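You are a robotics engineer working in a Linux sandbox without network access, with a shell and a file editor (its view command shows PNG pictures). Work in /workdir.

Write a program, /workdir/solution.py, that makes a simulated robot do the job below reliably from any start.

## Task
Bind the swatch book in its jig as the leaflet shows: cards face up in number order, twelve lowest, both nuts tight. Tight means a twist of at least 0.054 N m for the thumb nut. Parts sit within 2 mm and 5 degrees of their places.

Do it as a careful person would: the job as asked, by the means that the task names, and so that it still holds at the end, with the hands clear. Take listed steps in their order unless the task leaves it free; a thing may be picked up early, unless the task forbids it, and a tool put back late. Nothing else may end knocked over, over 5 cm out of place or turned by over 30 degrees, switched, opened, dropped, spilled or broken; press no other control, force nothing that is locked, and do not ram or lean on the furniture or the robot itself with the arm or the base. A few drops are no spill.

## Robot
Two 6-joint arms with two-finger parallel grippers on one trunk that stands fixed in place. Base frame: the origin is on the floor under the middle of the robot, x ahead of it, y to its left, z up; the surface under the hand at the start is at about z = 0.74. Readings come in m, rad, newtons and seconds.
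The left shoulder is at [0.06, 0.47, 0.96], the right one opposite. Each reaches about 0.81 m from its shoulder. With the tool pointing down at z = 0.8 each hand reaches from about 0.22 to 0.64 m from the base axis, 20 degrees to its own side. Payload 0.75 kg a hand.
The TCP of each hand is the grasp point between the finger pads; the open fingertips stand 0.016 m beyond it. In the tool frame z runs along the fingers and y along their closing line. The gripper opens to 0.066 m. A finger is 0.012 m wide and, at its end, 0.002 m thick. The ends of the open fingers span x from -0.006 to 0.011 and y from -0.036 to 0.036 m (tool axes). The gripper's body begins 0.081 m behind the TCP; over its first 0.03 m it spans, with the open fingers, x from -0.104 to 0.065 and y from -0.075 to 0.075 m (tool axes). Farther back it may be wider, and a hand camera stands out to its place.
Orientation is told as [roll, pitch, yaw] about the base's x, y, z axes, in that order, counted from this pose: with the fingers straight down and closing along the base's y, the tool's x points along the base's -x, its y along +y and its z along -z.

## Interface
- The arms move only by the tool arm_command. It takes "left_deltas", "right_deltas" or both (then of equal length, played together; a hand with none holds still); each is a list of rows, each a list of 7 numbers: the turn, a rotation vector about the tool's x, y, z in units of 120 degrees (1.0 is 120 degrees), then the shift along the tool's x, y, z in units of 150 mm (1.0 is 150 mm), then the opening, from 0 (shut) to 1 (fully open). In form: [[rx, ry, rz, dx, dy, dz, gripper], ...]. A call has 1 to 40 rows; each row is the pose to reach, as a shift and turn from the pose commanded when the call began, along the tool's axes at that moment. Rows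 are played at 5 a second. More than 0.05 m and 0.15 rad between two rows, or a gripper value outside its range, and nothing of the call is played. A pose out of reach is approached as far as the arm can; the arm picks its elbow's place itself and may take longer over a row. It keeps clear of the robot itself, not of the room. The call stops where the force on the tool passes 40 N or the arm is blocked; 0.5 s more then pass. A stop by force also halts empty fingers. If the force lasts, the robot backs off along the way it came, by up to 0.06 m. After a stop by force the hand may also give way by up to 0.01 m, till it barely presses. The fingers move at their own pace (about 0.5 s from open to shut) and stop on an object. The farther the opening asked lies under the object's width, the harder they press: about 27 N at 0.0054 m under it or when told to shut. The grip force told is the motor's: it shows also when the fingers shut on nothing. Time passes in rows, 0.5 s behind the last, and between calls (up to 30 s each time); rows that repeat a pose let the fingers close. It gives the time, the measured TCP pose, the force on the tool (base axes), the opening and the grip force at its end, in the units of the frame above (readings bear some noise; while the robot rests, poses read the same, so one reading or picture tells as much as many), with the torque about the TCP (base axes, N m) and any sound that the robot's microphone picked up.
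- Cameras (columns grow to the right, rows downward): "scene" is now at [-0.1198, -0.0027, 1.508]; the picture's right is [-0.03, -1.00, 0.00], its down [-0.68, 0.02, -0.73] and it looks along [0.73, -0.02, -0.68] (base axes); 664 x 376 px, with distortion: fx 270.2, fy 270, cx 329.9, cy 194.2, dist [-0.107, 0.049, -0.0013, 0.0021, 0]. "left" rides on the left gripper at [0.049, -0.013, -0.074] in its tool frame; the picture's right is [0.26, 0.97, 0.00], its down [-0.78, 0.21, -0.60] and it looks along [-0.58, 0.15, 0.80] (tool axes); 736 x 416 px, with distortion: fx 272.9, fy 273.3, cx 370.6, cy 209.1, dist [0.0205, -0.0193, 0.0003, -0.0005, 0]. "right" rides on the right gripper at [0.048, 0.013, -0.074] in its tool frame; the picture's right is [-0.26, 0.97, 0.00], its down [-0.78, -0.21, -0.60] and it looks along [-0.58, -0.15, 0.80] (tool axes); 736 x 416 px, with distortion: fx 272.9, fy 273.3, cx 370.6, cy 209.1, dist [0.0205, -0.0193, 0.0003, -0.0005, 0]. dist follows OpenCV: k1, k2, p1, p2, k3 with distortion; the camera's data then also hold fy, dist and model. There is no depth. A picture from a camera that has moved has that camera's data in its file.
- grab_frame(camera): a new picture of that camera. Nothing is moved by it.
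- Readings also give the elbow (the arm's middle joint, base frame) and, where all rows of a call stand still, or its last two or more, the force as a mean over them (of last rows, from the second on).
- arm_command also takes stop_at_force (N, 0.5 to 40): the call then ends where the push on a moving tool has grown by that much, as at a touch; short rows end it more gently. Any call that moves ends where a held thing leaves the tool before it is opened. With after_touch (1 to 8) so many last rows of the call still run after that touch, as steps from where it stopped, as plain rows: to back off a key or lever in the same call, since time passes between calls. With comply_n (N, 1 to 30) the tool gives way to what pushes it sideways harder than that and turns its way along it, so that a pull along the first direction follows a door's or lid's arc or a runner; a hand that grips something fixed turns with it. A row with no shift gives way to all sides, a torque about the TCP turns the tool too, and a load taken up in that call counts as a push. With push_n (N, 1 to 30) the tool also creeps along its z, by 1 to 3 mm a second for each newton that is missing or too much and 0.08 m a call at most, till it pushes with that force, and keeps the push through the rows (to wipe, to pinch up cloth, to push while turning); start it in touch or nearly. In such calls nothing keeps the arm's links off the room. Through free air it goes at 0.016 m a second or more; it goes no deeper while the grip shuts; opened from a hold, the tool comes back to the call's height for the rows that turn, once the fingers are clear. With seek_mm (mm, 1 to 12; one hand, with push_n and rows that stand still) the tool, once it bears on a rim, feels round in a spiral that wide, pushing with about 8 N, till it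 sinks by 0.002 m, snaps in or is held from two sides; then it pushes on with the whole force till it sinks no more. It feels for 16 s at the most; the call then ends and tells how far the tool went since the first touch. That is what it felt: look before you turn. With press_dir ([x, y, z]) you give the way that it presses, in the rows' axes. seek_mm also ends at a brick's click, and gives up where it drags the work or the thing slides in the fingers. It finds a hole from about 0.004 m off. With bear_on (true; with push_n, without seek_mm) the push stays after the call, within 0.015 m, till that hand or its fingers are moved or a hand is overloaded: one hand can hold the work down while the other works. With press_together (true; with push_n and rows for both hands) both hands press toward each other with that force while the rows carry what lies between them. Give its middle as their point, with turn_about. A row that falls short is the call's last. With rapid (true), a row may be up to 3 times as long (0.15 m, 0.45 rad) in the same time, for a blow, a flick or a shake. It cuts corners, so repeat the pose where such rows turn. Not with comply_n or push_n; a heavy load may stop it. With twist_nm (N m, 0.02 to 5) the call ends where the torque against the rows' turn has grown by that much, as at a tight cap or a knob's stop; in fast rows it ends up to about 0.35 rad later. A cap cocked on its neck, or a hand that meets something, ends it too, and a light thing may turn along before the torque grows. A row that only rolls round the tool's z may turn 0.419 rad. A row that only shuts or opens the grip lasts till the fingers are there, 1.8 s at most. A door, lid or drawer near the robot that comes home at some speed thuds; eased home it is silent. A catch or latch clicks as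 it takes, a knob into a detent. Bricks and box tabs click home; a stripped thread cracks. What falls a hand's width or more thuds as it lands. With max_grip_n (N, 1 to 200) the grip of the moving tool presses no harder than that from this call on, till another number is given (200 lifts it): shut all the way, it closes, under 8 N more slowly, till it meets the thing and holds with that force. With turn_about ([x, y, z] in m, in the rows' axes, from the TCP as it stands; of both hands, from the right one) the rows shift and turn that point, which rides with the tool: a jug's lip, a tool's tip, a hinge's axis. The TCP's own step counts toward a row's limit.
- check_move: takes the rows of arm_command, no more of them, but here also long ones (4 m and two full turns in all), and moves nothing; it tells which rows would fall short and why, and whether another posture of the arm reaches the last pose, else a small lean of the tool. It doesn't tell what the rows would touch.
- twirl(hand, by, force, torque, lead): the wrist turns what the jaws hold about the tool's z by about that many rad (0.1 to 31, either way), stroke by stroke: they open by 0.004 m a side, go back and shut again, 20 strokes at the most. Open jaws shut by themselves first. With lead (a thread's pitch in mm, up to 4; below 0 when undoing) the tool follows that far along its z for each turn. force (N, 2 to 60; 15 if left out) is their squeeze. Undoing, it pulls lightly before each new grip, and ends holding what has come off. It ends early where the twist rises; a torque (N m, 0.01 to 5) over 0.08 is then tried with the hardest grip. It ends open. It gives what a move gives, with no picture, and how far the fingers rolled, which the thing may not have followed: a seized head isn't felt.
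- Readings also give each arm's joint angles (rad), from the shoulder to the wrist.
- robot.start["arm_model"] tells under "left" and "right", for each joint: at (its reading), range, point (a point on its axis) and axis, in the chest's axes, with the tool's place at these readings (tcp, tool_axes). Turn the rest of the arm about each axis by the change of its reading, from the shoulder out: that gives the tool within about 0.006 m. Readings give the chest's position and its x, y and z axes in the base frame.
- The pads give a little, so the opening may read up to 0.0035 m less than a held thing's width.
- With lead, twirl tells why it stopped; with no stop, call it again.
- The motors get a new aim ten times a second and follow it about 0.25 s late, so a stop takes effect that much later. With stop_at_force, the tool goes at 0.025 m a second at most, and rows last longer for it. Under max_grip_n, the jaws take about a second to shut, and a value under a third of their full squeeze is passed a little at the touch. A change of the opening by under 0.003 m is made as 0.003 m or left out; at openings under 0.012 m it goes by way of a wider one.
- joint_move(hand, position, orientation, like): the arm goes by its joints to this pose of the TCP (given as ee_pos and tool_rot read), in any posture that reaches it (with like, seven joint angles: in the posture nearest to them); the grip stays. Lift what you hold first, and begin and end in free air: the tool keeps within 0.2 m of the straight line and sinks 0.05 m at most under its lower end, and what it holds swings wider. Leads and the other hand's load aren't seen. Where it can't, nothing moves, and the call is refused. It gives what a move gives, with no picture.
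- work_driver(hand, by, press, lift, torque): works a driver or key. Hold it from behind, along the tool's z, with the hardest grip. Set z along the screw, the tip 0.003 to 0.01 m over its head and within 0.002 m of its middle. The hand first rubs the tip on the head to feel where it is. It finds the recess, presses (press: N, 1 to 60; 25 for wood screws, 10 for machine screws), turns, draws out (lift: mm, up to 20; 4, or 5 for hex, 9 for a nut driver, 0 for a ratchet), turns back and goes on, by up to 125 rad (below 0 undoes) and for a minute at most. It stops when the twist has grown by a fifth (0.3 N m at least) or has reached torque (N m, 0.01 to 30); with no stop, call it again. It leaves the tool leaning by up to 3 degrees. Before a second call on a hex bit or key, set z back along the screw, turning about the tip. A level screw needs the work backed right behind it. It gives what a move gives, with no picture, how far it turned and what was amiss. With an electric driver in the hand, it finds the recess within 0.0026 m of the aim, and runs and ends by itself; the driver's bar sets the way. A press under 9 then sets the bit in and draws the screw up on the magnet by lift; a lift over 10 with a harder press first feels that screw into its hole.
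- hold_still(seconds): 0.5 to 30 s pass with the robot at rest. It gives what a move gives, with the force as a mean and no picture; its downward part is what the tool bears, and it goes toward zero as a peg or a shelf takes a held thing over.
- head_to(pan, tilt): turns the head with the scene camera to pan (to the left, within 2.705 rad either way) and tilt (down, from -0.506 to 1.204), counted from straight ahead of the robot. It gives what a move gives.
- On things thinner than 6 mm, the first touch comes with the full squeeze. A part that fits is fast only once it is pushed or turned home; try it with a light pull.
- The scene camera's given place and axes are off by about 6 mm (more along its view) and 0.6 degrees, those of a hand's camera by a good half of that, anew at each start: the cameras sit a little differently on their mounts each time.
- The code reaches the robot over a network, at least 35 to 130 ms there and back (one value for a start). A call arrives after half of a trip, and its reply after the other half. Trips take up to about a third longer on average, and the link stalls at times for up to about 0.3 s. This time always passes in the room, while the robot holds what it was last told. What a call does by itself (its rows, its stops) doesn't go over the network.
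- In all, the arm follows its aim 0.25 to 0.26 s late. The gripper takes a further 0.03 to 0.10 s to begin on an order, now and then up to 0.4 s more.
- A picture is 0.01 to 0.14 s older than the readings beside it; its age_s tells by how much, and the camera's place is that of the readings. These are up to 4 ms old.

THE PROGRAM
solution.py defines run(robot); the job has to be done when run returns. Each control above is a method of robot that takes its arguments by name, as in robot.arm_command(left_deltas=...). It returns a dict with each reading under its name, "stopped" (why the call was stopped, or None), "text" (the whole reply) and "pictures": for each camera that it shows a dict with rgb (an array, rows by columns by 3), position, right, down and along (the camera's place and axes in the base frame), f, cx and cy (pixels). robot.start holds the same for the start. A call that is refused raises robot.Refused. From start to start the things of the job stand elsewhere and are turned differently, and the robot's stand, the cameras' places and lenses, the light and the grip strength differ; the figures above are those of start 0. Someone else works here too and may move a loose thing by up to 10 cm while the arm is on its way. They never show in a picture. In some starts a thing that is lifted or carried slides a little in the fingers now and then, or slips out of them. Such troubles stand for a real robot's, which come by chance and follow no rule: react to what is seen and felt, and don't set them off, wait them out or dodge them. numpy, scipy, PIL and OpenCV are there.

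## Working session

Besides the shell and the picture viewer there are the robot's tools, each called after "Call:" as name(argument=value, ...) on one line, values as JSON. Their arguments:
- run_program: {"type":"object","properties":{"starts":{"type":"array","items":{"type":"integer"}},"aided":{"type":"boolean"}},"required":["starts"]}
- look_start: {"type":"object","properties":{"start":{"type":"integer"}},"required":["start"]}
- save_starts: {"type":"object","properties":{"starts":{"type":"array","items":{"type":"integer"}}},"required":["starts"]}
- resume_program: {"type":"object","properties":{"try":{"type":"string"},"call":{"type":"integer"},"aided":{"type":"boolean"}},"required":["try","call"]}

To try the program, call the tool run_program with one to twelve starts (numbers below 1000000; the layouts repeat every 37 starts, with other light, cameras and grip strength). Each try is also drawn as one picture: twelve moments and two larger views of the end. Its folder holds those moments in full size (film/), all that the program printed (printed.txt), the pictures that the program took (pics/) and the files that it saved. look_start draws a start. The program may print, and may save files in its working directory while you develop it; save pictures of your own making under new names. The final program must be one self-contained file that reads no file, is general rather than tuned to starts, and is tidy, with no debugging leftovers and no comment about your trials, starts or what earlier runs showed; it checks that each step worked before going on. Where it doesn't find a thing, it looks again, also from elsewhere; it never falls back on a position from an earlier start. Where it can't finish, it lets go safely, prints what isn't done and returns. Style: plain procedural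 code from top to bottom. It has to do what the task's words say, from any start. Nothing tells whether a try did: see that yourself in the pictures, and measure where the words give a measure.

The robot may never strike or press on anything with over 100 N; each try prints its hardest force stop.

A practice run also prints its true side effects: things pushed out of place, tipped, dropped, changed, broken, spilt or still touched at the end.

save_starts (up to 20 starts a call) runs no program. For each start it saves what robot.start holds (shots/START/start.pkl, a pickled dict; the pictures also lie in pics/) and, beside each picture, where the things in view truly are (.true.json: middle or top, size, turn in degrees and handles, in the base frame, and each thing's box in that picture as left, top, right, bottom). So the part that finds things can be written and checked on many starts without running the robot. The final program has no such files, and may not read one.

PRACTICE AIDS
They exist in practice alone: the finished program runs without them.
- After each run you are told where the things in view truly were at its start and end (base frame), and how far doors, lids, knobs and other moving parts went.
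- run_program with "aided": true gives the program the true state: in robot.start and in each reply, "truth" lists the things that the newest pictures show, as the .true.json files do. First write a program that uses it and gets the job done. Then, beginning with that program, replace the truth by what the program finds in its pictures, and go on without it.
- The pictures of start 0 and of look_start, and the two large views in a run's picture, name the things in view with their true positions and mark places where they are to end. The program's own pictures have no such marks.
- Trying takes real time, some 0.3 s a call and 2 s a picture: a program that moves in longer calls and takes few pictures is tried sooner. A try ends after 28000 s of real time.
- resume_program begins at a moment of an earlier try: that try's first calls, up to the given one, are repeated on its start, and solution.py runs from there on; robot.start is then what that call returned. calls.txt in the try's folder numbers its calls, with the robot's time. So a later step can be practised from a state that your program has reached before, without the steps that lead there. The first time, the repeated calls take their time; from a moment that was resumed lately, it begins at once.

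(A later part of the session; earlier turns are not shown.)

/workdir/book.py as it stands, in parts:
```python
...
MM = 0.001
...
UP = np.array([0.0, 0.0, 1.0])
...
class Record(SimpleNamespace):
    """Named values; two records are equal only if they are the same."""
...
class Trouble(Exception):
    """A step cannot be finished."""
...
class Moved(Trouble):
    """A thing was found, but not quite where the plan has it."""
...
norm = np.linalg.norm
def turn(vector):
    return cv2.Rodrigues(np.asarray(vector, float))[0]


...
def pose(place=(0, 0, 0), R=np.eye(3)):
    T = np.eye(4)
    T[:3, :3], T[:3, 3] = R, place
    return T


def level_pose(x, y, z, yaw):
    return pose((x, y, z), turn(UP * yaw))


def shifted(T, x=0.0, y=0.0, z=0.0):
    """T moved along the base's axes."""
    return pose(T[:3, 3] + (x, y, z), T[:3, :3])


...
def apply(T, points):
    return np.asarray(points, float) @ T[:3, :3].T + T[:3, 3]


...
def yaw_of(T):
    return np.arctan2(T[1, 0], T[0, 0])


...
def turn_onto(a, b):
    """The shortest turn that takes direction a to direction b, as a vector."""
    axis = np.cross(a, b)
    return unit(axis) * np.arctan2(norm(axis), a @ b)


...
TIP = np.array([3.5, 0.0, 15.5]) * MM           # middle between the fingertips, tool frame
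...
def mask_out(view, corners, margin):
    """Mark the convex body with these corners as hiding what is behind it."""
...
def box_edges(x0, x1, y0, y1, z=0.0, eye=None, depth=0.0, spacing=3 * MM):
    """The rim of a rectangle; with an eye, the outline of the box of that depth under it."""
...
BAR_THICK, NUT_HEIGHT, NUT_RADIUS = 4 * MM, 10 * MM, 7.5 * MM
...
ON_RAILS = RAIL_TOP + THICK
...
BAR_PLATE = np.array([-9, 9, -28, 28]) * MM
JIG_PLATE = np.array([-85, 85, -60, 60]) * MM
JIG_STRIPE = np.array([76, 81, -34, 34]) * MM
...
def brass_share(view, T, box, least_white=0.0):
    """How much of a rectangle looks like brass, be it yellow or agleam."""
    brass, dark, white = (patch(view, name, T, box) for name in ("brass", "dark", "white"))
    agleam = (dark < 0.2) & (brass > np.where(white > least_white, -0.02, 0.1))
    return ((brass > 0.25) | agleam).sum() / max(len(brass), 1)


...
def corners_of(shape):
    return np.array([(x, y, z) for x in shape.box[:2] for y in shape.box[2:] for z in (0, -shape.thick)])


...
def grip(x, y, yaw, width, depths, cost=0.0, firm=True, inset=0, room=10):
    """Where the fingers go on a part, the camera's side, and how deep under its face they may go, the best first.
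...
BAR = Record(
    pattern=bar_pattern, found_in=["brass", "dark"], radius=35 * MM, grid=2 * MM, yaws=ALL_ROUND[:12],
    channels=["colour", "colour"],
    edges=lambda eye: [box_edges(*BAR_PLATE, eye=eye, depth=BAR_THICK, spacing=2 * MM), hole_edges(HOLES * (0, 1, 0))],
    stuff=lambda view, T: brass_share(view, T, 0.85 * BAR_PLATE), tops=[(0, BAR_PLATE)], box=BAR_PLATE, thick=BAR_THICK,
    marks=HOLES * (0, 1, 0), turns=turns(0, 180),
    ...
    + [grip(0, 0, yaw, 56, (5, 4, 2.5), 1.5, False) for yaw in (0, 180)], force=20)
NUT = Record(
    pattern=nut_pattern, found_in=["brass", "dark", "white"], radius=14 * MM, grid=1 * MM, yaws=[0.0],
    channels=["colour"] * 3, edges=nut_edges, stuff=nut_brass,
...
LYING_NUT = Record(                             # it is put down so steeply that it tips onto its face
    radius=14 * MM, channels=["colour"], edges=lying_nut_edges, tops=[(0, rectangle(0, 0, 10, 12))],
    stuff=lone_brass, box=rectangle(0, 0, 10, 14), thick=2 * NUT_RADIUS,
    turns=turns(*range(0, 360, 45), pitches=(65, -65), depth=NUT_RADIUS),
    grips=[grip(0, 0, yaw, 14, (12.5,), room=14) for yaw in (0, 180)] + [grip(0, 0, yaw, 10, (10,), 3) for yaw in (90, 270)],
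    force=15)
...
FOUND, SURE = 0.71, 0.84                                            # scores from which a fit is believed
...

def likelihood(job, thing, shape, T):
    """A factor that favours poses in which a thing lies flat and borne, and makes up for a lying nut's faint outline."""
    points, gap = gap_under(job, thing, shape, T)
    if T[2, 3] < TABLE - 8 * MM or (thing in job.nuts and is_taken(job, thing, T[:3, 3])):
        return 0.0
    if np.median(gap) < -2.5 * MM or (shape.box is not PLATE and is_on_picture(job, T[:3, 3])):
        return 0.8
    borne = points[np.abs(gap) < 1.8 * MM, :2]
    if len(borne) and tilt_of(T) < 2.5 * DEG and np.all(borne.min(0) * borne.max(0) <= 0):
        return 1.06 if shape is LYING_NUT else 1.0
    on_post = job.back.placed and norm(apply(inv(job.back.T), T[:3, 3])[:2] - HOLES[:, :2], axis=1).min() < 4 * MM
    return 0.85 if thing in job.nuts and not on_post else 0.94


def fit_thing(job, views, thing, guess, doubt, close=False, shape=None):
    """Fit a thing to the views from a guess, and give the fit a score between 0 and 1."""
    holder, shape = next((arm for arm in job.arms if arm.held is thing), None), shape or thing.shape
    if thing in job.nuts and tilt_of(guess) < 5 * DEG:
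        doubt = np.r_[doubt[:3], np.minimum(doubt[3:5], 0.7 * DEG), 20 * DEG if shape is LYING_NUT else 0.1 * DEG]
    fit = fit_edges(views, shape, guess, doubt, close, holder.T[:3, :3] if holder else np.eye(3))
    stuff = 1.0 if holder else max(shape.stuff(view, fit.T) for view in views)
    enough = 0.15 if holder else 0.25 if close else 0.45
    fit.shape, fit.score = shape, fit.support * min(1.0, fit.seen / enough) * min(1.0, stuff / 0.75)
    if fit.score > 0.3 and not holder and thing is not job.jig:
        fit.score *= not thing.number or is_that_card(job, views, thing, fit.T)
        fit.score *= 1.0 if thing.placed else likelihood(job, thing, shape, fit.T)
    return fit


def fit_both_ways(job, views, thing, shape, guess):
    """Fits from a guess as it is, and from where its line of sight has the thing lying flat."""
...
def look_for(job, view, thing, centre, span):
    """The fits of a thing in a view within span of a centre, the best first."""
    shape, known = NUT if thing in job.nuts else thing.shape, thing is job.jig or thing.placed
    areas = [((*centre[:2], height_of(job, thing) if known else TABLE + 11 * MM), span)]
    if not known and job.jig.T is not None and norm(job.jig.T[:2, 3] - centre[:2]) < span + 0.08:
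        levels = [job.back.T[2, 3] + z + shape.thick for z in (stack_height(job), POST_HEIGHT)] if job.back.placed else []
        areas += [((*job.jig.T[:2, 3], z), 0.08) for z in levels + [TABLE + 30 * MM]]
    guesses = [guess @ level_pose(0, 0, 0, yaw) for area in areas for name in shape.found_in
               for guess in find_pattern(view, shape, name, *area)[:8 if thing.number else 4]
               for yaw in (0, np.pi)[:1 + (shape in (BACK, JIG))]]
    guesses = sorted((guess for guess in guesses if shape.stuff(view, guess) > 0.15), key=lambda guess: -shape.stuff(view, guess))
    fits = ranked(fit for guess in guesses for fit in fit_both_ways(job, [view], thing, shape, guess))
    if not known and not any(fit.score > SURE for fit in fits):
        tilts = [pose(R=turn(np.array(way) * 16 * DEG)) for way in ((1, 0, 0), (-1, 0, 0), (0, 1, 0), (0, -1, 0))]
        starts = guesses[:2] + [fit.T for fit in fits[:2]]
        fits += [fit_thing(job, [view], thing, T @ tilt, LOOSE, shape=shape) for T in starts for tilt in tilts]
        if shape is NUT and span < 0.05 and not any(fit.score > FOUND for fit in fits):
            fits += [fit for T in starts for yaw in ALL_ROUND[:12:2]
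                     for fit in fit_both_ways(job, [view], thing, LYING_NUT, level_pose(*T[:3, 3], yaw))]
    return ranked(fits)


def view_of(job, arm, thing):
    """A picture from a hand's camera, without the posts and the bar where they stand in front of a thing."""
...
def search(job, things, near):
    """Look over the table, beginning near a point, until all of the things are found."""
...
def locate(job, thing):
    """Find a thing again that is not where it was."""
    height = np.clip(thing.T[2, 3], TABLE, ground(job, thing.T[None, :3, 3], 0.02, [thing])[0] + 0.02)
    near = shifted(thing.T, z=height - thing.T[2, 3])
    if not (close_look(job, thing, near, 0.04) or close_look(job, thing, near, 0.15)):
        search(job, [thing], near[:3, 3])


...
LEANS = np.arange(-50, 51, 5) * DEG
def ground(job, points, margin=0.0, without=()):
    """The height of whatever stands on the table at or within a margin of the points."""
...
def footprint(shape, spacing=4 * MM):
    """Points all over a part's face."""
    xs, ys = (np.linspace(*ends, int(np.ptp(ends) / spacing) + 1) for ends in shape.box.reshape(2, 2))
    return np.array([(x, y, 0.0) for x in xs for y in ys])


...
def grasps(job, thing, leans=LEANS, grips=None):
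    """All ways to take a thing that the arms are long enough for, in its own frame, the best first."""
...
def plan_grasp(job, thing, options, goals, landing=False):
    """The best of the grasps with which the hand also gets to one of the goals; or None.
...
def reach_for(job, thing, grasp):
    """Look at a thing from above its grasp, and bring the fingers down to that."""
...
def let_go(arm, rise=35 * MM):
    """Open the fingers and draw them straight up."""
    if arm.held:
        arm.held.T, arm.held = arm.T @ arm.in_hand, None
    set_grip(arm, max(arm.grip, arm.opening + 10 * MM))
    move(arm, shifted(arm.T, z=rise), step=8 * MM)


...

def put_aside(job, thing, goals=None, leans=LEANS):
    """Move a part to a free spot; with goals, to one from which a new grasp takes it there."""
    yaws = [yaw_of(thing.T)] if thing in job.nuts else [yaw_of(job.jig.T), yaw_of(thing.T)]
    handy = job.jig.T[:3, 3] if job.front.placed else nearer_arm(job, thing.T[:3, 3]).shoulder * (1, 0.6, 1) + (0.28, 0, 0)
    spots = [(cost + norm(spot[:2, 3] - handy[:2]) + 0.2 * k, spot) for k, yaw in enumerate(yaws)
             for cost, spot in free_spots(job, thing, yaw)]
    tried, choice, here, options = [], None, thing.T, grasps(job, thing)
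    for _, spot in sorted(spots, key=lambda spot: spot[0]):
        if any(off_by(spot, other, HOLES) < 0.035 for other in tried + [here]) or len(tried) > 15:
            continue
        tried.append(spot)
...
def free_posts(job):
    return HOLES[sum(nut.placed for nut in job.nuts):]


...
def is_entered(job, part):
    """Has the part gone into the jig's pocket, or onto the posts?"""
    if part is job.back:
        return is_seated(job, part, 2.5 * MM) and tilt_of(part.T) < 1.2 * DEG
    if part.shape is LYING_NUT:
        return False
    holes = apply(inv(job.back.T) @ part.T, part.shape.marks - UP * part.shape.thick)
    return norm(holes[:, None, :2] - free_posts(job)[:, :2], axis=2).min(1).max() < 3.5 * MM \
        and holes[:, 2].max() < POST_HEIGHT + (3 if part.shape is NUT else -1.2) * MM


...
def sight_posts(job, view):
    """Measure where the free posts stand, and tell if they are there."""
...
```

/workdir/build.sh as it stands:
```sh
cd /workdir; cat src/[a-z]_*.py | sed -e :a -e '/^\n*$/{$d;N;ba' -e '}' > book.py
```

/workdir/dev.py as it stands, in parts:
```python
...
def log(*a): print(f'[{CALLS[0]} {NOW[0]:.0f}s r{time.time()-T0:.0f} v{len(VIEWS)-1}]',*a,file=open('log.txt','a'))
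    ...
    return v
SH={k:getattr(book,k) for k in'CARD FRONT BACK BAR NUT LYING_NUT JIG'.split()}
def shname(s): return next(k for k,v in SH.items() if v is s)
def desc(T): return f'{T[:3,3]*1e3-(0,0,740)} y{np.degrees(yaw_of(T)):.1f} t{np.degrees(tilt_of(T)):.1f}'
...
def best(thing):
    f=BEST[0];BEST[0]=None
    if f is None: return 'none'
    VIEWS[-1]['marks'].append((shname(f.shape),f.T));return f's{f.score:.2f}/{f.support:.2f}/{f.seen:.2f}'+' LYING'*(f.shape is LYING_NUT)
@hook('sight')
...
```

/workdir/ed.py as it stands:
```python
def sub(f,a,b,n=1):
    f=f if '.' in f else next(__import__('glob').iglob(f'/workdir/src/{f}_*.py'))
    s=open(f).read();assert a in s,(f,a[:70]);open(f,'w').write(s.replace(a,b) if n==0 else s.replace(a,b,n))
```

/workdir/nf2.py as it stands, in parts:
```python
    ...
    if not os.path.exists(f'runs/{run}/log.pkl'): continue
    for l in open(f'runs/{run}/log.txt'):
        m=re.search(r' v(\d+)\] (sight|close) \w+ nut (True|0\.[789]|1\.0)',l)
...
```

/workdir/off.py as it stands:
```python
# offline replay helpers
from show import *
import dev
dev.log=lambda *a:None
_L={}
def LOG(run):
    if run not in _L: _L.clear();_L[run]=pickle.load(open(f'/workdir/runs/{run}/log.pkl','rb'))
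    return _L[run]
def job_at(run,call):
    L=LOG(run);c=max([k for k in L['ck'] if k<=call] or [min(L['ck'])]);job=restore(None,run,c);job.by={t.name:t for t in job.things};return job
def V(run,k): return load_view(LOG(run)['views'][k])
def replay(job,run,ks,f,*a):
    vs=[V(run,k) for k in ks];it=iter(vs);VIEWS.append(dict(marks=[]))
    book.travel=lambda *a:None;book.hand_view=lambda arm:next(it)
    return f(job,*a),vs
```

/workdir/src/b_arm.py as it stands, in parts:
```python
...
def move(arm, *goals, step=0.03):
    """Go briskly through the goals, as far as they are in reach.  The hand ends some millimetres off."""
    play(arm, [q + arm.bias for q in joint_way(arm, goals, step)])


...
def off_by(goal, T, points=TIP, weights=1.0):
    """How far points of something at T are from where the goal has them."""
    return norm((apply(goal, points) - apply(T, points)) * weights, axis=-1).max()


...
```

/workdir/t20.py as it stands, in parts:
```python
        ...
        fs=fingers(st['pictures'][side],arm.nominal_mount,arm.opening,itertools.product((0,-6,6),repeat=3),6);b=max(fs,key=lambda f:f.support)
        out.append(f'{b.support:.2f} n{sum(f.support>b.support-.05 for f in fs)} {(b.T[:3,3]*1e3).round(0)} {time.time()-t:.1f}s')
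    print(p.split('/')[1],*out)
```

```bash
cd /workdir; cat > e12.py <<'E'
from ed import sub
sub('d','''JIG_PLATE = np.array''','''BAR_EDGE = np.array([-2, 2, -28, 28]) * MM
JIG_PLATE = np.array''')
sub('d','''NUT = Record(
    pattern=nut_pattern''','''STANDING_BAR = Record(                          # the shut fingers go down beside it to push it over
    radius=35 * MM, channels=["colour"], edges=lambda eye: [box_edges(*BAR_EDGE, eye=eye, depth=18 * MM, spacing=2 * MM)],
    stuff=lambda view, T: brass_share(view, T, 0.85 * BAR_EDGE, 1.0), tops=[(0, BAR_EDGE)], box=BAR_EDGE, thick=18 * MM,
    grips=[grip(x, 0, yaw, 0, (6,), room=0) for x in (13, -13) for yaw in (0, 90, 180, 270)])
NUT = Record(
    pattern=nut_pattern''')
sub('f','''def likelihood(job''','''def resting_pose(job, bar, T, margin):
    """The pose near T in which the bar lies as low as it can on what is under it, taken with a margin."""
    level, slopes = level_pose(*T[:3, 3], yaw_of(T)), np.array(list(itertools.product(np.linspace(-0.6, 0.6, 61), repeat=2)))
    points = footprint(BAR, 3 * MM)
    heights = (ground(job, apply(level, points), margin, [bar]) - slopes @ points[:, :2].T).max(1)
    best = np.argmin(heights + 1 * MM * norm(slopes, axis=1))
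    return level @ pose(UP * (heights[best] + BAR_THICK - T[2, 3]), turn(turn_onto(UP, np.r_[-slopes[best], 1])))


def lay_bar(job, fit):
    """Pictures hardly tell how the narrow bar is tipped: give its fit the nearest resting pose, or doubt it."""
    rests = [resting_pose(job, job.bar, fit.T, margin) for margin in (-2.5 * MM, 0, 2 * MM)]
    misses = [off_by(rest, fit.T, corners_of(BAR)) for rest in rests]
    if min(misses) < 3.5 * MM:
        fit.T = rests[np.argmin(misses)]
    else:
        fit.score *= 0.93


def likelihood(job''')
sub('f','''    if fit.score > 0.3 and not holder and thing is not job.jig:
''','''    if fit.score > 0.3 and not holder and thing is not job.jig:
        if shape is BAR and fit.T[2, 3] < ON_RAILS + 15 * MM:
            lay_bar(job, fit)
''')
sub('f','''    shape, known = NUT if thing in job.nuts else thing.shape, thing is job.jig or thing.placed
''','''    shape, known = NUT if thing in job.nuts else BAR if thing is job.bar else thing.shape, thing is job.jig or thing.placed
''')
sub('f','''                     for fit in fit_both_ways(job, [view], thing, LYING_NUT, level_pose(*T[:3, 3], yaw))]
''','''                     for fit in fit_both_ways(job, [view], thing, LYING_NUT, level_pose(*T[:3, 3], yaw))]
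        if shape is BAR and span < 0.05 and not any(fit.score > FOUND for fit in fits):
            fits += [fit_both_ways(job, [view], thing, STANDING_BAR, T @ pose((x * MM, 0, 0)))[1]
                     for T in starts for x in (-8, -4, 0, 4, 8)]
''')
sub('h','''def put_aside(job, thing, goals=None, leans=LEANS):
    """Move a part to a free spot; with goals, to one from which a new grasp takes it there."""
''','''def topple(job, bar):
    """Push the bar over, where it has come to stand on its edge."""
    push = plan_grasp(job, bar, grasps(job, bar), [bar.T])
    if not push:
        raise Trouble("there is no way to push the spine bar over")
    reach_for(job, bar, push)
    move(push.arm, shifted(push.arm.T, *1.8 * (bar.T[:3, 3] - apply(push.arm.T, TIP))[:2]), step=4 * MM)
    let_go(push.arm)
    locate(job, bar)


def put_aside(job, thing, goals=None, leans=LEANS):
    """Move a part to a free spot; with goals, to one from which a new grasp takes it there."""
    if thing.shape is STANDING_BAR:
        topple(job, thing)
        raise Moved(f"the {thing.name} has been pushed over")
''')
sub('i','''    if part.shape is LYING_NUT:
        return False''','''    if part.shape in (LYING_NUT, STANDING_BAR):
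        return False''')
sub('j','''    if part.shape is LYING_NUT:
        put_aside(job, part)
        raise Moved(f"the {part.name} has been stood up")''','''    if part.shape in (LYING_NUT, STANDING_BAR):
        put_aside(job, part)
        raise Moved(f"the {part.name} has been laid on its face")''')
E
python e12.py; sh build.sh; sed -i "s/CARD FRONT BACK BAR NUT LYING_NUT JIG/CARD FRONT BACK BAR NUT LYING_NUT JIG STANDING_BAR/; s/' LYING'\*(f.shape is LYING_NUT)/' LYING'*(f.shape is LYING_NUT)+' STANDING'*(f.shape is STANDING_BAR)/" dev.py
cat > t22.py <<'E'
from off import *
import re,glob
# replay all close looks / sights of the loose bar against truth
for run in sys.argv[1:]:
    for l in open(f'runs/{run}/log.txt'):
        m=re.match(r'\[(\d+) \S+ \S+ v(\d+)\] (close|sight) spine bar (\S+) .*true \[(.*)\] y(\S+) t(\S+)',l)
        if not m: continue
        call,k=int(m[1]),int(m[2]);c=np.array(list(map(float,m[5].split())))
        if c[2]>40: continue
        job=job_at(run,call);bar=job.bar;T=level_pose(*(c*1e-3+(0,0,.742)),np.radians(float(m[6])))
        v=V(run,k)
        if m[3]=='close':
            near=re.search(r'\[(0\.[^\]]*)\]',l)
            if near and norm(np.array(list(map(float,near[1].split())))[:2]-T[:2,3])>.03: continue
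            bar.T=None;t=time.time();r,_=replay(job,run,(k-1,k),close_look,bar,T,.04)
            print(run[4:],call,f'was {m[4]} now {r:.2f}',shname(bar.shape),desc(bar.T) if r else '','true',c,m[7],f'{time.time()-t:.1f}s')
E
python t22.py 038_start160 038_start184 038_start149 038_start162 035_start112 035_start136 035_start135 035_start142 034_start98 034_start110 034_start109 034_start84 034_start82
```

```text
start160 85 was 0.00 now 0.00 BAR  true [428.  41.   2.] 0 0.1s
start160 99 was 0.00 now 0.00 BAR  true [428.  41.   2.] 0 0.1s
start160 110 was 0.93 now 0.98 BAR [429.04  38.23   4.  ] y163.2 t0.0 true [428.  41.   2.] 0 0.5s
start160 227 was 0.00 now 0.98 STANDING_BAR [428.17  38.43  18.18] y163.1 t0.1 true [427.  41.   9.] 90 1.4s
start160 231 was 0.00 now 0.99 STANDING_BAR [427.74  37.72  18.26] y162.8 t1.9 true [427.  41.   9.] 90 1.4s
start160 244 was 0.00 now 0.00 BAR  true [427.  41.   9.] 90 0.1s
start160 288 was 0.00 now 0.00 BAR  true [427.  41.   9.] 90 0.1s
start160 294 was 0.00 now 0.80 STANDING_BAR [426.67  36.49  17.96] y164.3 t0.1 true [427.  41.   9.] 90 0.7s
start160 300 was 0.00 now 0.00 BAR  true [427.  41.   9.] 90 0.1s
start160 358 was 0.00 now 0.00 BAR  true [427.  41.   9.] 90 0.1s
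start160 368 was 0.00 now 0.00 BAR  true [427.  41.   9.] 90 0.1s
start160 374 was 0.00 now 0.75 STANDING_BAR [432.88  41.69   2.  ] y163.1 t8.9 true [427.  41.   9.] 90 0.8s
start160 405 was 0.00 now 0.97 STANDING_BAR [428.13  38.52  17.74] y162.9 t0.1 true [427.  41.   9.] 90 1.4s
start160 409 was 0.00 now 0.99 STANDING_BAR [428.04  38.1   17.67] y162.9 t1.6 true [427.  41.   9.] 90 1.4s
start160 418 was 0.00 now 0.00 BAR  true [427.  41.   9.] 90 0.1s
start160 462 was 0.00 now 0.00 BAR  true [427.  41.   9.] 90 0.1s
start160 520 was 0.00 now 0.00 BAR  true [427.  41.   9.] 90 0.1s
start160 530 was 0.00 now 0.00 BAR  true [427.  41.   9.] 90 0.1s
start160 536 was 0.00 now 0.73 STANDING_BAR [432.13  41.33   1.64] y163.1 t9.1 true [427.  41.   9.] 90 0.7s
start160 583 was 0.00 now 0.99 STANDING_BAR [427.85  38.14  18.39] y163.1 t0.0 true [427.  41.   9.] 90 1.2s
start160 587 was 0.71 now 0.84 STANDING_BAR [425.56  29.53  17.74] y162.6 t0.1 true [427.  41.   9.] 90 1.3s
start160 602 was 0.00 now 0.00 BAR  true [427.  41.   9.] 90 0.1s
start160 606 was 0.00 now 0.00 BAR  true [427.  41.   9.] 90 0.1s
start160 612 was 0.00 now 0.00 BAR  true [427.  41.   9.] 90 0.1s
start160 620 was 0.00 now 0.00 BAR  true [427.  41.   9.] 90 0.1s
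start160 628 was 0.00 now 0.00 BAR  true [427.  41.   9.] 90 0.1s
start160 659 was 0.00 now 0.98 STANDING_BAR [428.    38.2   18.28] y163.0 t0.1 true [427.  41.   9.] 90 1.3s
start160 766 was 0.00 now 0.00 BAR  true [427.  41.   9.] 90 0.1s
start160 770 was 0.00 now 0.00 BAR  true [427.  41.   9.] 90 0.1s
start160 776 was 0.00 now 0.00 BAR  true [427.  41.   9.] 90 0.1s
start160 782 was 0.00 now 0.00 BAR  true [427.  41.   9.] 90 0.1s
start160 792 was 0.00 now 0.00 BAR  true [427.  41.   9.] 90 0.1s
start160 823 was 0.00 now 0.98 STANDING_BAR [428.49  38.38  17.14] y162.6 t2.2 true [427.  41.   9.] 90 1.2s
start160 850 was 0.00 now 0.00 BAR  true [427.  41.   9.] 90 0.1s
start160 862 was 0.00 now 0.00 BAR  true [427.  41.   9.] 90 0.1s
start184 71 was 0.00 now 0.00 BAR  true [618. -57.   5.] 23 1.7s
start184 97 was 0.93 now 0.93 BAR [619.18 -62.78   7.06] y83.7 t18.8 true [618. -57.   5.] 23 1.4s
start184 596 was 0.98 now 0.98 BAR [548.36 -29.33   4.  ] y91.1 t0.0 true [548. -23.   2.] 0 0.6s
start149 75 was 0.95 now 0.95 BAR [ 474.94 -137.07   21.  ] y148.9 t0.0 true [ 477. -138.   19.] 0 1.2s
start162 85 was 0.98 now 0.98 BAR [ 437.74 -469.04   10.  ] y-3.2 t0.0 true [ 440. -474.    8.] 0 0.7s
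start112 71 was 0.93 now 0.97 BAR [ 475.63 -136.83   21.  ] y148.8 t0.0 true [ 477. -138.   19.] 0 1.1s
start112 249 was 0.99 now 0.98 BAR [339.05 -82.85  10.  ] y90.3 t0.0 true [341. -84.   8.] 0 0.7s
start112 272 was 0.99 now 0.98 BAR [339.19 -82.85  10.  ] y90.5 t0.0 true [341. -84.   8.] 0 1.3s
start136 71 was 0.00 now 0.00 BAR  true [ 499. -191.   19.] 0 0.6s
start136 85 was 0.91 now 0.71 STANDING_BAR [ 507.97 -187.64   35.35] y1.0 t0.0 true [ 499. -191.   19.] 0 2.0s
start135 81 was 0.79 now 0.73 BAR [565.29 -91.26   4.1 ] y170.3 t0.1 true [572. -94.   5.] 7 1.6s
start135 91 was 0.00 now 0.84 BAR [571.47 -89.39   1.79] y-8.0 t3.6 true [572. -94.   5.] 7 0.9s
start135 105 was 0.00 now 0.78 BAR [563.85 -91.28   7.36] y167.4 t6.8 true [572. -94.   5.] 7 1.7s
start135 111 was 0.00 now 0.76 BAR [568.97 -89.61   3.96] y-3.2 t0.0 true [572. -94.   5.] 7 0.7s
start135 191 was 0.80 now 0.00 BAR  true [ 500. -126.    8.] 0 1.8s
start142 82 was 0.93 now 0.93 BAR [ 342.45 -302.71    8.84] y145.4 t11.6 true [ 347. -303.    7.] 13 0.5s
start98 77 was 0.00 now 0.77 BAR [563.18 -91.94   7.39] y167.5 t6.8 true [572. -94.   5.] 7 1.5s
start98 91 was 0.00 now 0.00 BAR  true [572. -94.   5.] 7 0.7s
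start98 105 was 0.00 now 0.78 BAR [564.92 -88.97   7.08] y167.6 t5.8 true [572. -94.   5.] 7 1.4s
start98 111 was 0.00 now 0.72 BAR [569.21 -91.32   3.88] y-3.6 t0.0 true [572. -94.   5.] 7 0.9s
start98 117 was 0.79 now 0.73 BAR [564.46 -91.17   5.47] y168.9 t4.2 true [572. -94.   5.] 7 1.2s
start98 231 was 0.90 now 0.84 BAR [ 495.29 -125.06    9.99] y149.2 t1.8 true [ 503. -127.    8.] 0 1.7s
start98 263 was 0.88 now 0.92 BAR [506.85 -92.78   7.96] y159.5 t17.4 true [516. -95.   6.] 7 0.7s
start98 280 was 0.91 now 0.80 BAR [507.48 -92.39   7.32] y158.2 t6.1 true [516. -95.   6.] 7 1.2s
start110 75 was 0.00 now 0.00 BAR  true [618. -57.   5.] 23 1.8s
start110 89 was 0.88 now 0.90 BAR [618.15 -63.54   7.6 ] y83.6 t21.8 true [618. -57.   5.] 23 1.4s
start110 284 was 0.00 now 0.93 BAR [618.45 -61.16   4.  ] y87.7 t0.0 true [617. -54.   2.] 0 0.9s
start110 288 was 0.73 now 0.00 BAR  true [617. -54.   2.] 0 0.9s
start110 324 was 0.00 now 0.82 BAR [617.86 -60.86   4.  ] y87.0 t0.0 true [617. -54.   2.] 0 1.2s
start110 328 was 0.98 now 0.98 BAR [619.4  -59.89   4.  ] y86.6 t0.0 true [617. -54.   2.] 0 0.9s
start110 343 was 0.98 now 0.98 BAR [541.74 -26.76   4.  ] y79.0 t0.0 true [541. -20.   2.] 0 0.5s
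start110 360 was 0.00 now 0.94 BAR [544.69 -24.89   4.  ] y78.6 t0.0 true [543. -19.   2.] 0 0.3s
start110 364 was 0.00 now 0.00 BAR  true [543. -19.   2.] 0 0.7s
start110 372 was 0.97 now 0.97 BAR [543.76 -25.52   4.  ] y79.0 t0.0 true [543. -19.   2.] 0 0.4s
start109 78 was 0.00 now 0.00 BAR  true [ 366. -466.    8.] 11 0.0s
start109 92 was 0.72 now 0.00 BAR  true [ 366. -466.    8.] 11 0.0s
start109 104 was 0.00 now 0.00 BAR  true [ 366. -466.    8.] 11 0.0s
start109 118 was 0.92 now 0.86 BAR [ 366.09 -467.39   10.  ] y158.7 t0.0 true [ 366. -466.    8.] 11 1.3s
start84 71 was 0.00 now 0.00 BAR  true [ 360. -247.    7.] 12 0.1s
start84 77 was 0.93 now 0.93 BAR [ 356.75 -242.48    8.92] y140.8 t9.6 true [ 360. -247.    7.] 12 0.5s
start82 138 was 0.00 now 0.00 BAR  true [317. -74.   2.] 0 0.0s
start82 158 was 0.00 now 0.00 BAR  true [317. -74.   2.] 0 0.1s
start82 180 was 0.96 now 0.96 BAR [317.12 -73.96   4.  ] y158.0 t0.0 true [317. -74.   2.] 0 0.9s
```

```bash
cd /workdir; awk -F'[[ ]' '$2>=705 && $2<=885' runs/038_start162/log.txt | grep -v "close\|BOARD\|CHECK" | cut -c1-150 | sed 's/ [0-9]*s r[0-9]*//'
```

```text
[709 v164] settle 6 calls [-0.41  0.49 -0.33]
[710 v164] lower 1 [-0.44 -0.23 -0.79]
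[713 v165] inhand s0.90/0.90/0.40 d [-0.24  0.07  0.  ] [-0.03  0.09  0.  ] open 14.2 F13.5
[715 v166] inhand s0.80/0.74/0.40 d [-0.06  0.13  0.  ] [-0.03  0.08  0.  ] open 14.2 F13.9
[715 v166] posts True d [ 0.22 -0.99 -0.41] y89.5 z30.5 0.99/1.0 1.00/1.0 1.00/1.0 1.00/1.0 1.00/1.0
[728 v166] settle 10 calls [ 1.99 -1.56  0.44]
[731 v166] roll 0.8 twist 0.06 dz -0.0 nut [395.61 -35.48  91.57] y67.4 t0.6
[732 v167] inhand s0.89/0.89/0.40 d [-0.1  -0.11  0.  ] [-0.02  0.07  0.  ] open 14.2 F13.3
[734 v168] inhand s0.88/0.82/0.40 d [ 0.02 -0.02  0.  ] [-0.01  0.06 -0.  ] open 14.2 F13.1
[734 v168] PULL False [1.22 0.8  9.16]
[737 v169] inhand s0.72/0.66/0.38 d [-0.07  0.06  0.  ] [0.   0.05 0.  ] open 14.2 F13.5
[737 v169] posts True d [0.14 0.2  0.1 ] y89.6 z30.6 0.96/1.0 0.97/1.0 0.97/1.0 0.96/1.0 0.97/1.0
[750 v169] settle 10 calls [0.41 1.02 2.05]
[753 v169] roll 0.8 twist 0.08 dz 0.0 nut [395.6  -33.61  89.08] y67.4 t0.2
[754 v170] inhand s0.86/0.86/0.36 d [-1.55 -0.25  0.  ] [-0.01 -0.    0.  ] open 14.2 F13.3
[756 v171] inhand s0.88/0.88/0.37 d [ 0.05 -0.24  0.  ] [-0.02  0.01  0.  ] open 14.2 F13.5
[756 v171] PULL False [0.91 0.9  6.48]
[759 v172] inhand s0.97/0.97/0.36 d [-0.17  0.17  0.  ] [-0.01 -0.09  0.  ] open 14.2 F12.9
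[759 v172] posts True d [ 0.09  0.02 -0.14] y89.7 z30.4 0.99/1.0 1.00/1.0 0.99/1.0 0.99/1.0 0.99/1.0
[770 v172] settle 8 calls [ 0.36 -0.01 -0.72]
[773 v172] roll 0.8 twist 0.04 dz 0.1 nut [396.29 -33.06  88.91] y67.3 t0.3
[774 v173] inhand s0.89/0.89/0.38 d [ 0.14 -0.18  0.  ] [-0.02  0.03  0.  ] open 14.2 F13.1
[776 v174] inhand s0.87/0.87/0.38 d [ 0.02 -0.06  0.  ] [-0.   -0.03  0.  ] open 14.2 F13.0
[776 v174] PULL False [-0.4 -0.4  4.2]
[779 v175] inhand s0.92/0.92/0.37 d [-0.13  0.08  0.  ] [-0.02 -0.09  0.  ] open 14.2 F13.2
[779 v175] posts True d [-0.17 -0.26 -0.14] y89.7 z30.3 0.96/1.0 0.96/1.0 0.97/1.0 0.97/1.0 0.97/1.0
[786 v175] settle 4 calls [-0.26  0.03 -0.16]
[789 v175] roll 0.8 twist 0.02 dz -0.1 nut [395.67 -33.56  88.4 ] y67.7 t0.4
[790 v176] inhand s0.98/0.98/0.36 d [-1.27 -0.13  0.  ] [-0.    0.04 -0.  ] open 14.2 F13.2
[792 v177] inhand s0.97/0.97/0.36 d [-0.23 -0.06  0.  ] [-0.01  0.04 -0.  ] open 14.2 F12.9
[792 v177] PULL False [-0.6  -0.5   5.21]
[795 v178] inhand s0.98/0.98/0.35 d [ 0.01 -0.04  0.  ] [-0.01  0.04 -0.  ] open 14.2 F12.9
[795 v178] posts True d [-0.01 -0.18 -0.22] y89.3 z30.1 1.00/1.0 0.99/1.0 0.97/1.0 0.97/1.0 1.00/1.0
[795 v178] TROUBLE the first nut sits askew in the fingers; trying again
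[799 v178] lower 1 [ 0.4   4.58 -2.17]
[811 v183] TAKE first nut right cost0.3 lean0 at [-1.   0.  -7.5] w14 o28
[814 v184] sight first nut True s0.97/0.97/1.00 [ 605.73 -486.44   16.26] y0.1 t1.3 d [ 0.04 -0.14 -0.12]  
[821 v184] settle 6 calls [-0.88  0.49 -0.06]
[822 v184] lower 1 [-2.64 -0.85 -1.36]
[825 v185] inhand s0.90/0.90/0.41 d [-0.67 -0.02  0.  ] [-0.02  0.08  0.  ] open 14.2 F14.1
[827 v186] inhand s0.75/0.75/0.34 d [-5.52 -0.05  0.  ] [ 0.01 -0.04  0.  ] open 14.2 F13.6
[827 v186] posts True d [-0.68 -1.28 -0.48] y89.3 z29.6 1.00/1.0 0.98/1.0 1.00/1.0 0.32/1.0 1.00/1.0
[827 v186] TROUBLE the first nut sits askew in the fingers; trying again
[831 v186] lower 1 [-0.45 -0.46  0.26]
[843 v191] TAKE first nut right cost0.3 lean0 at [-1.   0.  -7.5] w14 o28
[846 v192] sight first nut True s1.00/1.00/1.00 [ 604.52 -491.64   15.72] y0.0 t0.2 d [ 0.4   0.07 -0.1 ]  
[850 v192] settle 3 calls [-0.13  0.63  0.23]
[851 v192] lower 1 [0.6  0.89 0.2 ]
[854 v193] inhand s1.00/1.00/0.43 d [0.48 0.07 0.  ] [-0.05 -0.01  0.  ] open 13.9 F14.0
[856 v194] inhand s0.87/0.87/0.41 d [-0.01  0.23  0.  ] [-0.05 -0.02  0.  ] open 13.9 F14.1
[856 v194] posts True d [-0.55 -1.39 -0.49] y89.2 z29.1 1.00/1.0 0.40/1.0 1.00/1.0 0.34/1.0 1.00/1.0
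[863 v194] settle 4 calls [ 0.08 -0.17  0.6 ]
[866 v194] roll 0.8 twist 0.09 dz 1.3 nut [395.5  -33.07  91.27] y67.2 t0.9
[867 v195] inhand s0.87/0.87/0.42 d [-0.47 -0.25  0.  ] [-0.02  0.05 -0.  ] open 13.9 F14.1
[869 v196] inhand s0.86/0.80/0.42 d [-0.01 -0.04  0.  ] [-0.02  0.01  0.  ] open 13.9 F14.7
[869 v196] PULL False [1.01 0.8  6.87]
[872 v197] inhand s0.93/0.93/0.42 d [0.   0.05 0.  ] [-0.03 -0.03  0.  ] open 13.9 F14.0
[872 v197] posts True d [-0.1   0.01 -0.34] y89.3 z28.7 0.91/1.0 0.94/1.0 0.91/1.0 0.96/1.0 0.91/1.0
[877 v197] settle 2 calls [-0.19  0.02  1.14]
[880 v197] roll 0.8 twist 0.14 dz 1.0 nut [393.74 -33.62  88.78] y67.3 t0.3
[881 v198] inhand s0.91/0.91/0.41 d [-0.62 -0.23  0.  ] [ 0.    0.01 -0.  ] open 13.9 F14.4
[883 v199] inhand s0.88/0.88/0.41 d [ 0.2  -0.09  0.  ] [ 0.01 -0.03  0.  ] open 13.9 F14.3
[883 v199] PULL True [ 0.41 -0.8   3.39]
```

```bash
cd /workdir; cat > t23.py <<'E'
from off import *
import re
for run in ['038_start162','038_start184','038_start149','033_start39']:
    L=LOG(run);out=[]
    for l in open(f'runs/{run}/log.txt'):
        m=re.match(r'\[(\d+) \S+ \S+ v(\d+)\] posts True .* z(\S+)',l)
        if not m: continue
        call,k=int(m[1]),int(m[2]);job=job_at(run,call);v=V(run,k);VIEWS.append(dict(marks=[]))
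        mk=[x for x in v.marks if not isinstance(x[0],str)][-1];job.back.T=mk[1]
        for s,T in v.marks:
            if isinstance(s,str): mask_out(v,apply(T,corners_of(SH[s])),3)
        T0=job.back.T;P=free_posts(job)[0]+UP*POST_HEIGHT
        for _ in range(12): book.sight_posts(job,v)
        d=(apply(job.back.T,P)-apply(T0,P))*1e3
        out.append(f"{v.side[0]}{m[3]}>{job.back.T[2,3]*1e3-740:.1f}"+(f'({d[0]:.1f},{d[1]:.1f})' if job.bar.placed else ''))
    print(run,*out)
E
python t23.py
cat > t24.py <<'E'
from off import *
run='035_start136';job=job_at(run,85);bar=job.bar;print(desc(bar.T));T=bar.T;VIEWS.append(dict(marks=[]))
import re
for l in open(f'runs/{run}/log.txt'):
    if l.startswith('[85 '): print(l[:150]);k=int(re.search(r'v(\d+)',l)[1])
for v in (V(run,k-1),V(run,k)):
    for f in look_for(job,v,bar,T[:3,3],.03)[:3]: print(shname(f.shape),f'{f.score:.2f} {f.support:.2f}',desc(f.T))
    print([desc(book.resting_pose(job,bar,T,m)) for m in(-.0025,0,.002)])
E
python t24.py
```

```text
038_start162 l31.0>30.8 l30.8>30.6 r31.0>31.2 r31.2>31.4 l30.9>30.7 l30.7>30.6 r30.9>31.6 r31.0>31.7 l30.8>30.2 r31.0>31.6 r31.1>31.2 l31.0>30.9 l30.8>29.9 r31.0>31.3 l30.9>30.8 r30.9>30.9 r30.8>29.7 r30.9>30.6 r30.5>28.5(0.3,0.6) r30.6>30.6(0.0,-0.1) r30.4>30.3(-0.2,0.1) r30.3>29.7(0.1,0.2) r30.1>28.9(0.1,0.4) r29.6>28.2(0.1,0.4) r29.1>28.3(0.1,0.2) r28.7>28.0(0.1,0.3) r28.5>26.2(0.7,0.7)
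038_start184 l30.7>30.5 l30.6>30.5 r30.5>30.3 l30.2>28.8 l30.2>29.7 l30.3>30.0 r30.4>30.8 l30.4>30.9 r30.4>30.9 l30.6>30.3 l30.5>30.4 r30.3>29.6 l30.3>28.9 r30.4>30.5 l30.5>30.8 l30.5>30.2(0.0,0.0) l30.5>30.4(0.0,0.0) l30.5>31.1(-0.0,-0.1) l30.5>27.4(0.0,0.5) l30.2>27.1(0.2,0.7)
038_start149 l30.8>30.1 l30.8>31.0 r30.7>30.6 l30.5>28.7 l30.5>29.6 r30.5>31.6 l30.5>30.2 l30.5>31.3 r30.5>30.4 l30.6>30.3 l30.8>31.7 r30.8>30.7 l30.7>31.0 r30.6>30.4 l30.6>30.7 l30.7>30.9(-0.1,-0.1) l30.4>28.0(0.3,0.6)
033_start39 l31.4>31.4 l31.6>31.6 r31.6>31.6 l31.6>31.5 l31.5>31.8 l31.7>32.6 r31.6>29.8 l31.7>31.1 r31.6>31.5 l31.5>31.7 l31.3>30.7 r31.3>30.7 l31.3>31.4 r31.2>31.0 r31.0>30.6 l30.4>28.0(-0.1,0.4) l29.8>27.0(0.4,0.6)
[ 494.98 -190.72   20.77] y25.8 t0.0
[85 156s r147 v40] close spine bar 0.91 s0.91/0.91/1.00 [ 494.98 -190.72   20.77] y25.8 t0.0  true [ 499. -191.   19.] y26.0 t0

STANDING_BAR 0.63 0.63 [ 479.68 -179.96   35.01] y1.0 t0.0
BAR 0.53 0.71 [ 497.95 -191.1    12.75] y21.5 t12.4
STANDING_BAR 0.52 0.52 [ 504.03 -192.44   35.03] y0.5 t0.0
['[ 494.98 -190.72   21.  ] y25.8 t0.0', '[ 494.98 -190.72   21.  ] y25.8 t0.0', '[ 494.98 -190.72   21.  ] y25.8 t0.0']
STANDING_BAR 0.60 0.60 [ 507.59 -185.35   35.  ] y0.4 t0.0
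STANDING_BAR 0.60 0.60 [ 507.68 -198.58   35.  ] y0.5 t0.0
STANDING_BAR 0.58 0.58 [ 507.68 -198.59   34.99] y0.5 t0.0
['[ 494.98 -190.72   21.  ] y25.8 t0.0', '[ 494.98 -190.72   21.  ] y25.8 t0.0', '[ 494.98 -190.72   21.  ] y25.8 t0.0']
```

```bash
cd /workdir; for r in 038_start162 038_start184 038_start149 033_start39; do echo $r; grep "settle" runs/$r/log.txt | python -c "
import sys,re,numpy as np
o=[]
for l in sys.stdin:
    m=re.search(r'settle (\d+) calls \[(.*)\]',l);v=np.array(list(map(float,m[2].split())));o.append(m[1]+(f'({np.hypot(*v[:2]):.1f})' if int(m[1])>=6 else ''))
print(*o)"; done; awk -F'[[ ]' '$2>=880 && $2<=960' runs/038_start184/log.txt | grep -v "close\|BOARD\|CHECK\|TAKE" | cut -c1-150 | sed 's/ [0-9]*s r[0-9]*//'
```

```text
038_start162
1 4 2 10(1.2) 2 2 8(0.6) 8(0.3) 2 1 1 7(0.2) 1 6(0.4) 7(0.4) 10(1.7) 7(0.5) 3 5 9(0.5) 5 5 6(0.6) 10(2.5) 10(1.1) 8(0.4) 4 6(1.0) 3 4 2 7(0.7) 8(0.4) 3 4 5 3 3 4 1 10(0.9) 8(2.5) 8(2.1) 5 8(0.6) 4 8(0.3) 8(1.3) 2
038_start184
6(0.5) 5 6(0.3) 7(0.2) 1 2 3 3 1 3 7(0.5) 4 5 2 2 1 2 5 3 4 3 3 4 8(0.3) 4 4 4 8(1.4) 1 6(0.6) 4 1 7(0.2) 5 1 6(0.3) 6(0.4) 4 3 2 7(0.1) 1 1 1 1 5 2 4
038_start149
4 4 1 5 5 4 10(0.8) 4 3 10(1.3) 2 5 3 6(0.2) 4 10(2.1) 5 2 2 1 5 5 1 5 8(1.5) 1 8(0.7) 4 2 1 3 3 8(1.1) 1 5 5 2 4 5
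033_start39
8(0.4) 8(0.5) 4 4 10(0.5) 2 4 2 5 2 9(0.4) 10(2.3) 10(0.6) 5 4 4 3 5 3 5 1 5 3 6(1.8) 10(1.3) 5 8(0.8) 6(0.6) 8(1.2) 8(1.9) 6(0.6) 8(0.4) 8(0.7) 6(1.2) 6(1.3) 7(0.4) 7(0.3) 8(1.5) 8(0.5) 3 5 3 3 8(1.8)
[882 v198] sight second nut True s0.93/0.93/1.00 [409.22  78.23  78.74] y44.9 t0.0 d [-0.82  0.68  0.13]  
[884 v199] sight second nut True s0.83/0.80/1.00 [410.35  77.55  78.75] y44.9 t0.0 d [ 1.13 -0.68  0.01]  
[886 v199] settle 1 calls [ 0.95  0.23 -0.5 ]
[887 v199] lower 1 [0.47 0.2  0.04]
[890 v200] inhand s0.93/0.93/0.35 d [-0.2   0.06  0.  ] [ 0.02  0.   -0.  ] open 14.1 F14.4
[892 v201] inhand s0.70/0.64/0.35 d [0.05 0.11 0.  ] [ 0.03  0.04 -0.  ] open 14.1 F14.8
[892 v201] posts True d [-0.96  2.9   0.04] y89.8 z30.5 0.83/0.8 0.39/0.8 0.81/0.8 0.81/0.8 0.16/0.9
[902 v201] settle 7 calls [ 0.21  0.11 -0.37]
[905 v201] roll 0.8 twist 0.05 dz 1.1 nut [427.31 120.61  91.81] y167.6 t0.4
[906 v202] inhand s0.92/0.92/0.35 d [ 0.03 -0.01  0.  ] [-0.   -0.03  0.  ] open 14.1 F14.3
[908 v203] inhand s0.92/0.92/0.35 d [ 0.04 -0.01  0.  ] [0.01 0.03 0.  ] open 14.1 F15.3
[908 v203] PULL False [-0.6  -0.53  4.81]
[911 v204] inhand s0.83/0.77/0.35 d [-0.09  0.03  0.  ] [0.02 0.03 0.  ] open 14.1 F14.6
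[911 v204] posts True d [ 0.42  0.1  -0.  ] y89.6 z30.5 0.74/0.8 0.73/0.8 0.73/0.8 0.70/0.8 0.71/0.9
[919 v204] settle 5 calls [-0.08  0.42  0.22]
[922 v204] roll 0.8 twist 0.07 dz 0.2 nut [428.64 120.43  90.93] y167.4 t0.6
[923 v205] inhand s0.95/0.95/0.35 d [ 0.04 -0.04  0.  ] [-0.01 -0.07  0.  ] open 14.1 F14.8
[925 v206] inhand s0.95/0.95/0.35 d [0.03 0.02 0.  ] [-0.01  0.01  0.  ] open 14.1 F14.7
[925 v206] PULL False [ 0.2  -0.73  4.12]
[928 v207] inhand s0.83/0.77/0.35 d [-0.11 -0.01  0.  ] [ 0.01  0.02 -0.  ] open 14.1 F14.7
[928 v207] posts True d [ 0.04  0.1  -0.  ] y91.0 z30.5 0.70/0.8 0.45/0.8 0.70/0.8 0.73/0.8 0.75/0.8
[932 v207] settle 1 calls [ 0.25  0.09 -0.86]
[935 v207] roll 0.8 twist 0.05 dz 0.1 nut [428.46 119.22  91.  ] y168.6 t0.5
[936 v208] inhand s0.90/0.90/0.35 d [ 0.08 -0.    0.  ] [-0.02 -0.04  0.  ] open 14.1 F14.9
[938 v209] inhand s0.95/0.95/0.35 d [0.01 0.01 0.  ] [-0.01 -0.02 -0.  ] open 14.1 F15.2
[938 v209] PULL False [-0.6  -0.34  4.29]
[941 v210] inhand s0.83/0.77/0.35 d [-0.09 -0.04  0.  ] [ 0.01  0.01 -0.  ] open 14.1 F14.3
[941 v210] posts True d [-0.11 -0.05 -0.28] y91.7 z30.2 0.87/0.8 0.45/0.8 0.83/0.8 0.73/0.8 0.89/0.8
[950 v210] settle 6 calls [ 0.1  -0.3  -0.05]
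[953 v210] roll 0.8 twist 0.10 dz -0.2 nut [426.81 121.15  88.77] y170.0 t0.2
[954 v211] inhand s0.95/0.95/0.35 d [-0.76  0.02  0.  ] [ 0.03  0.01 -0.  ] open 14.1 F14.7
[958 v212] inhand s0.93/0.93/0.35 d [0.12 0.02 0.  ] [ 0.02  0.01 -0.  ] open 14.1 F14.8
[958 v212] PULL True [-1.11  0.48  1.87]
```

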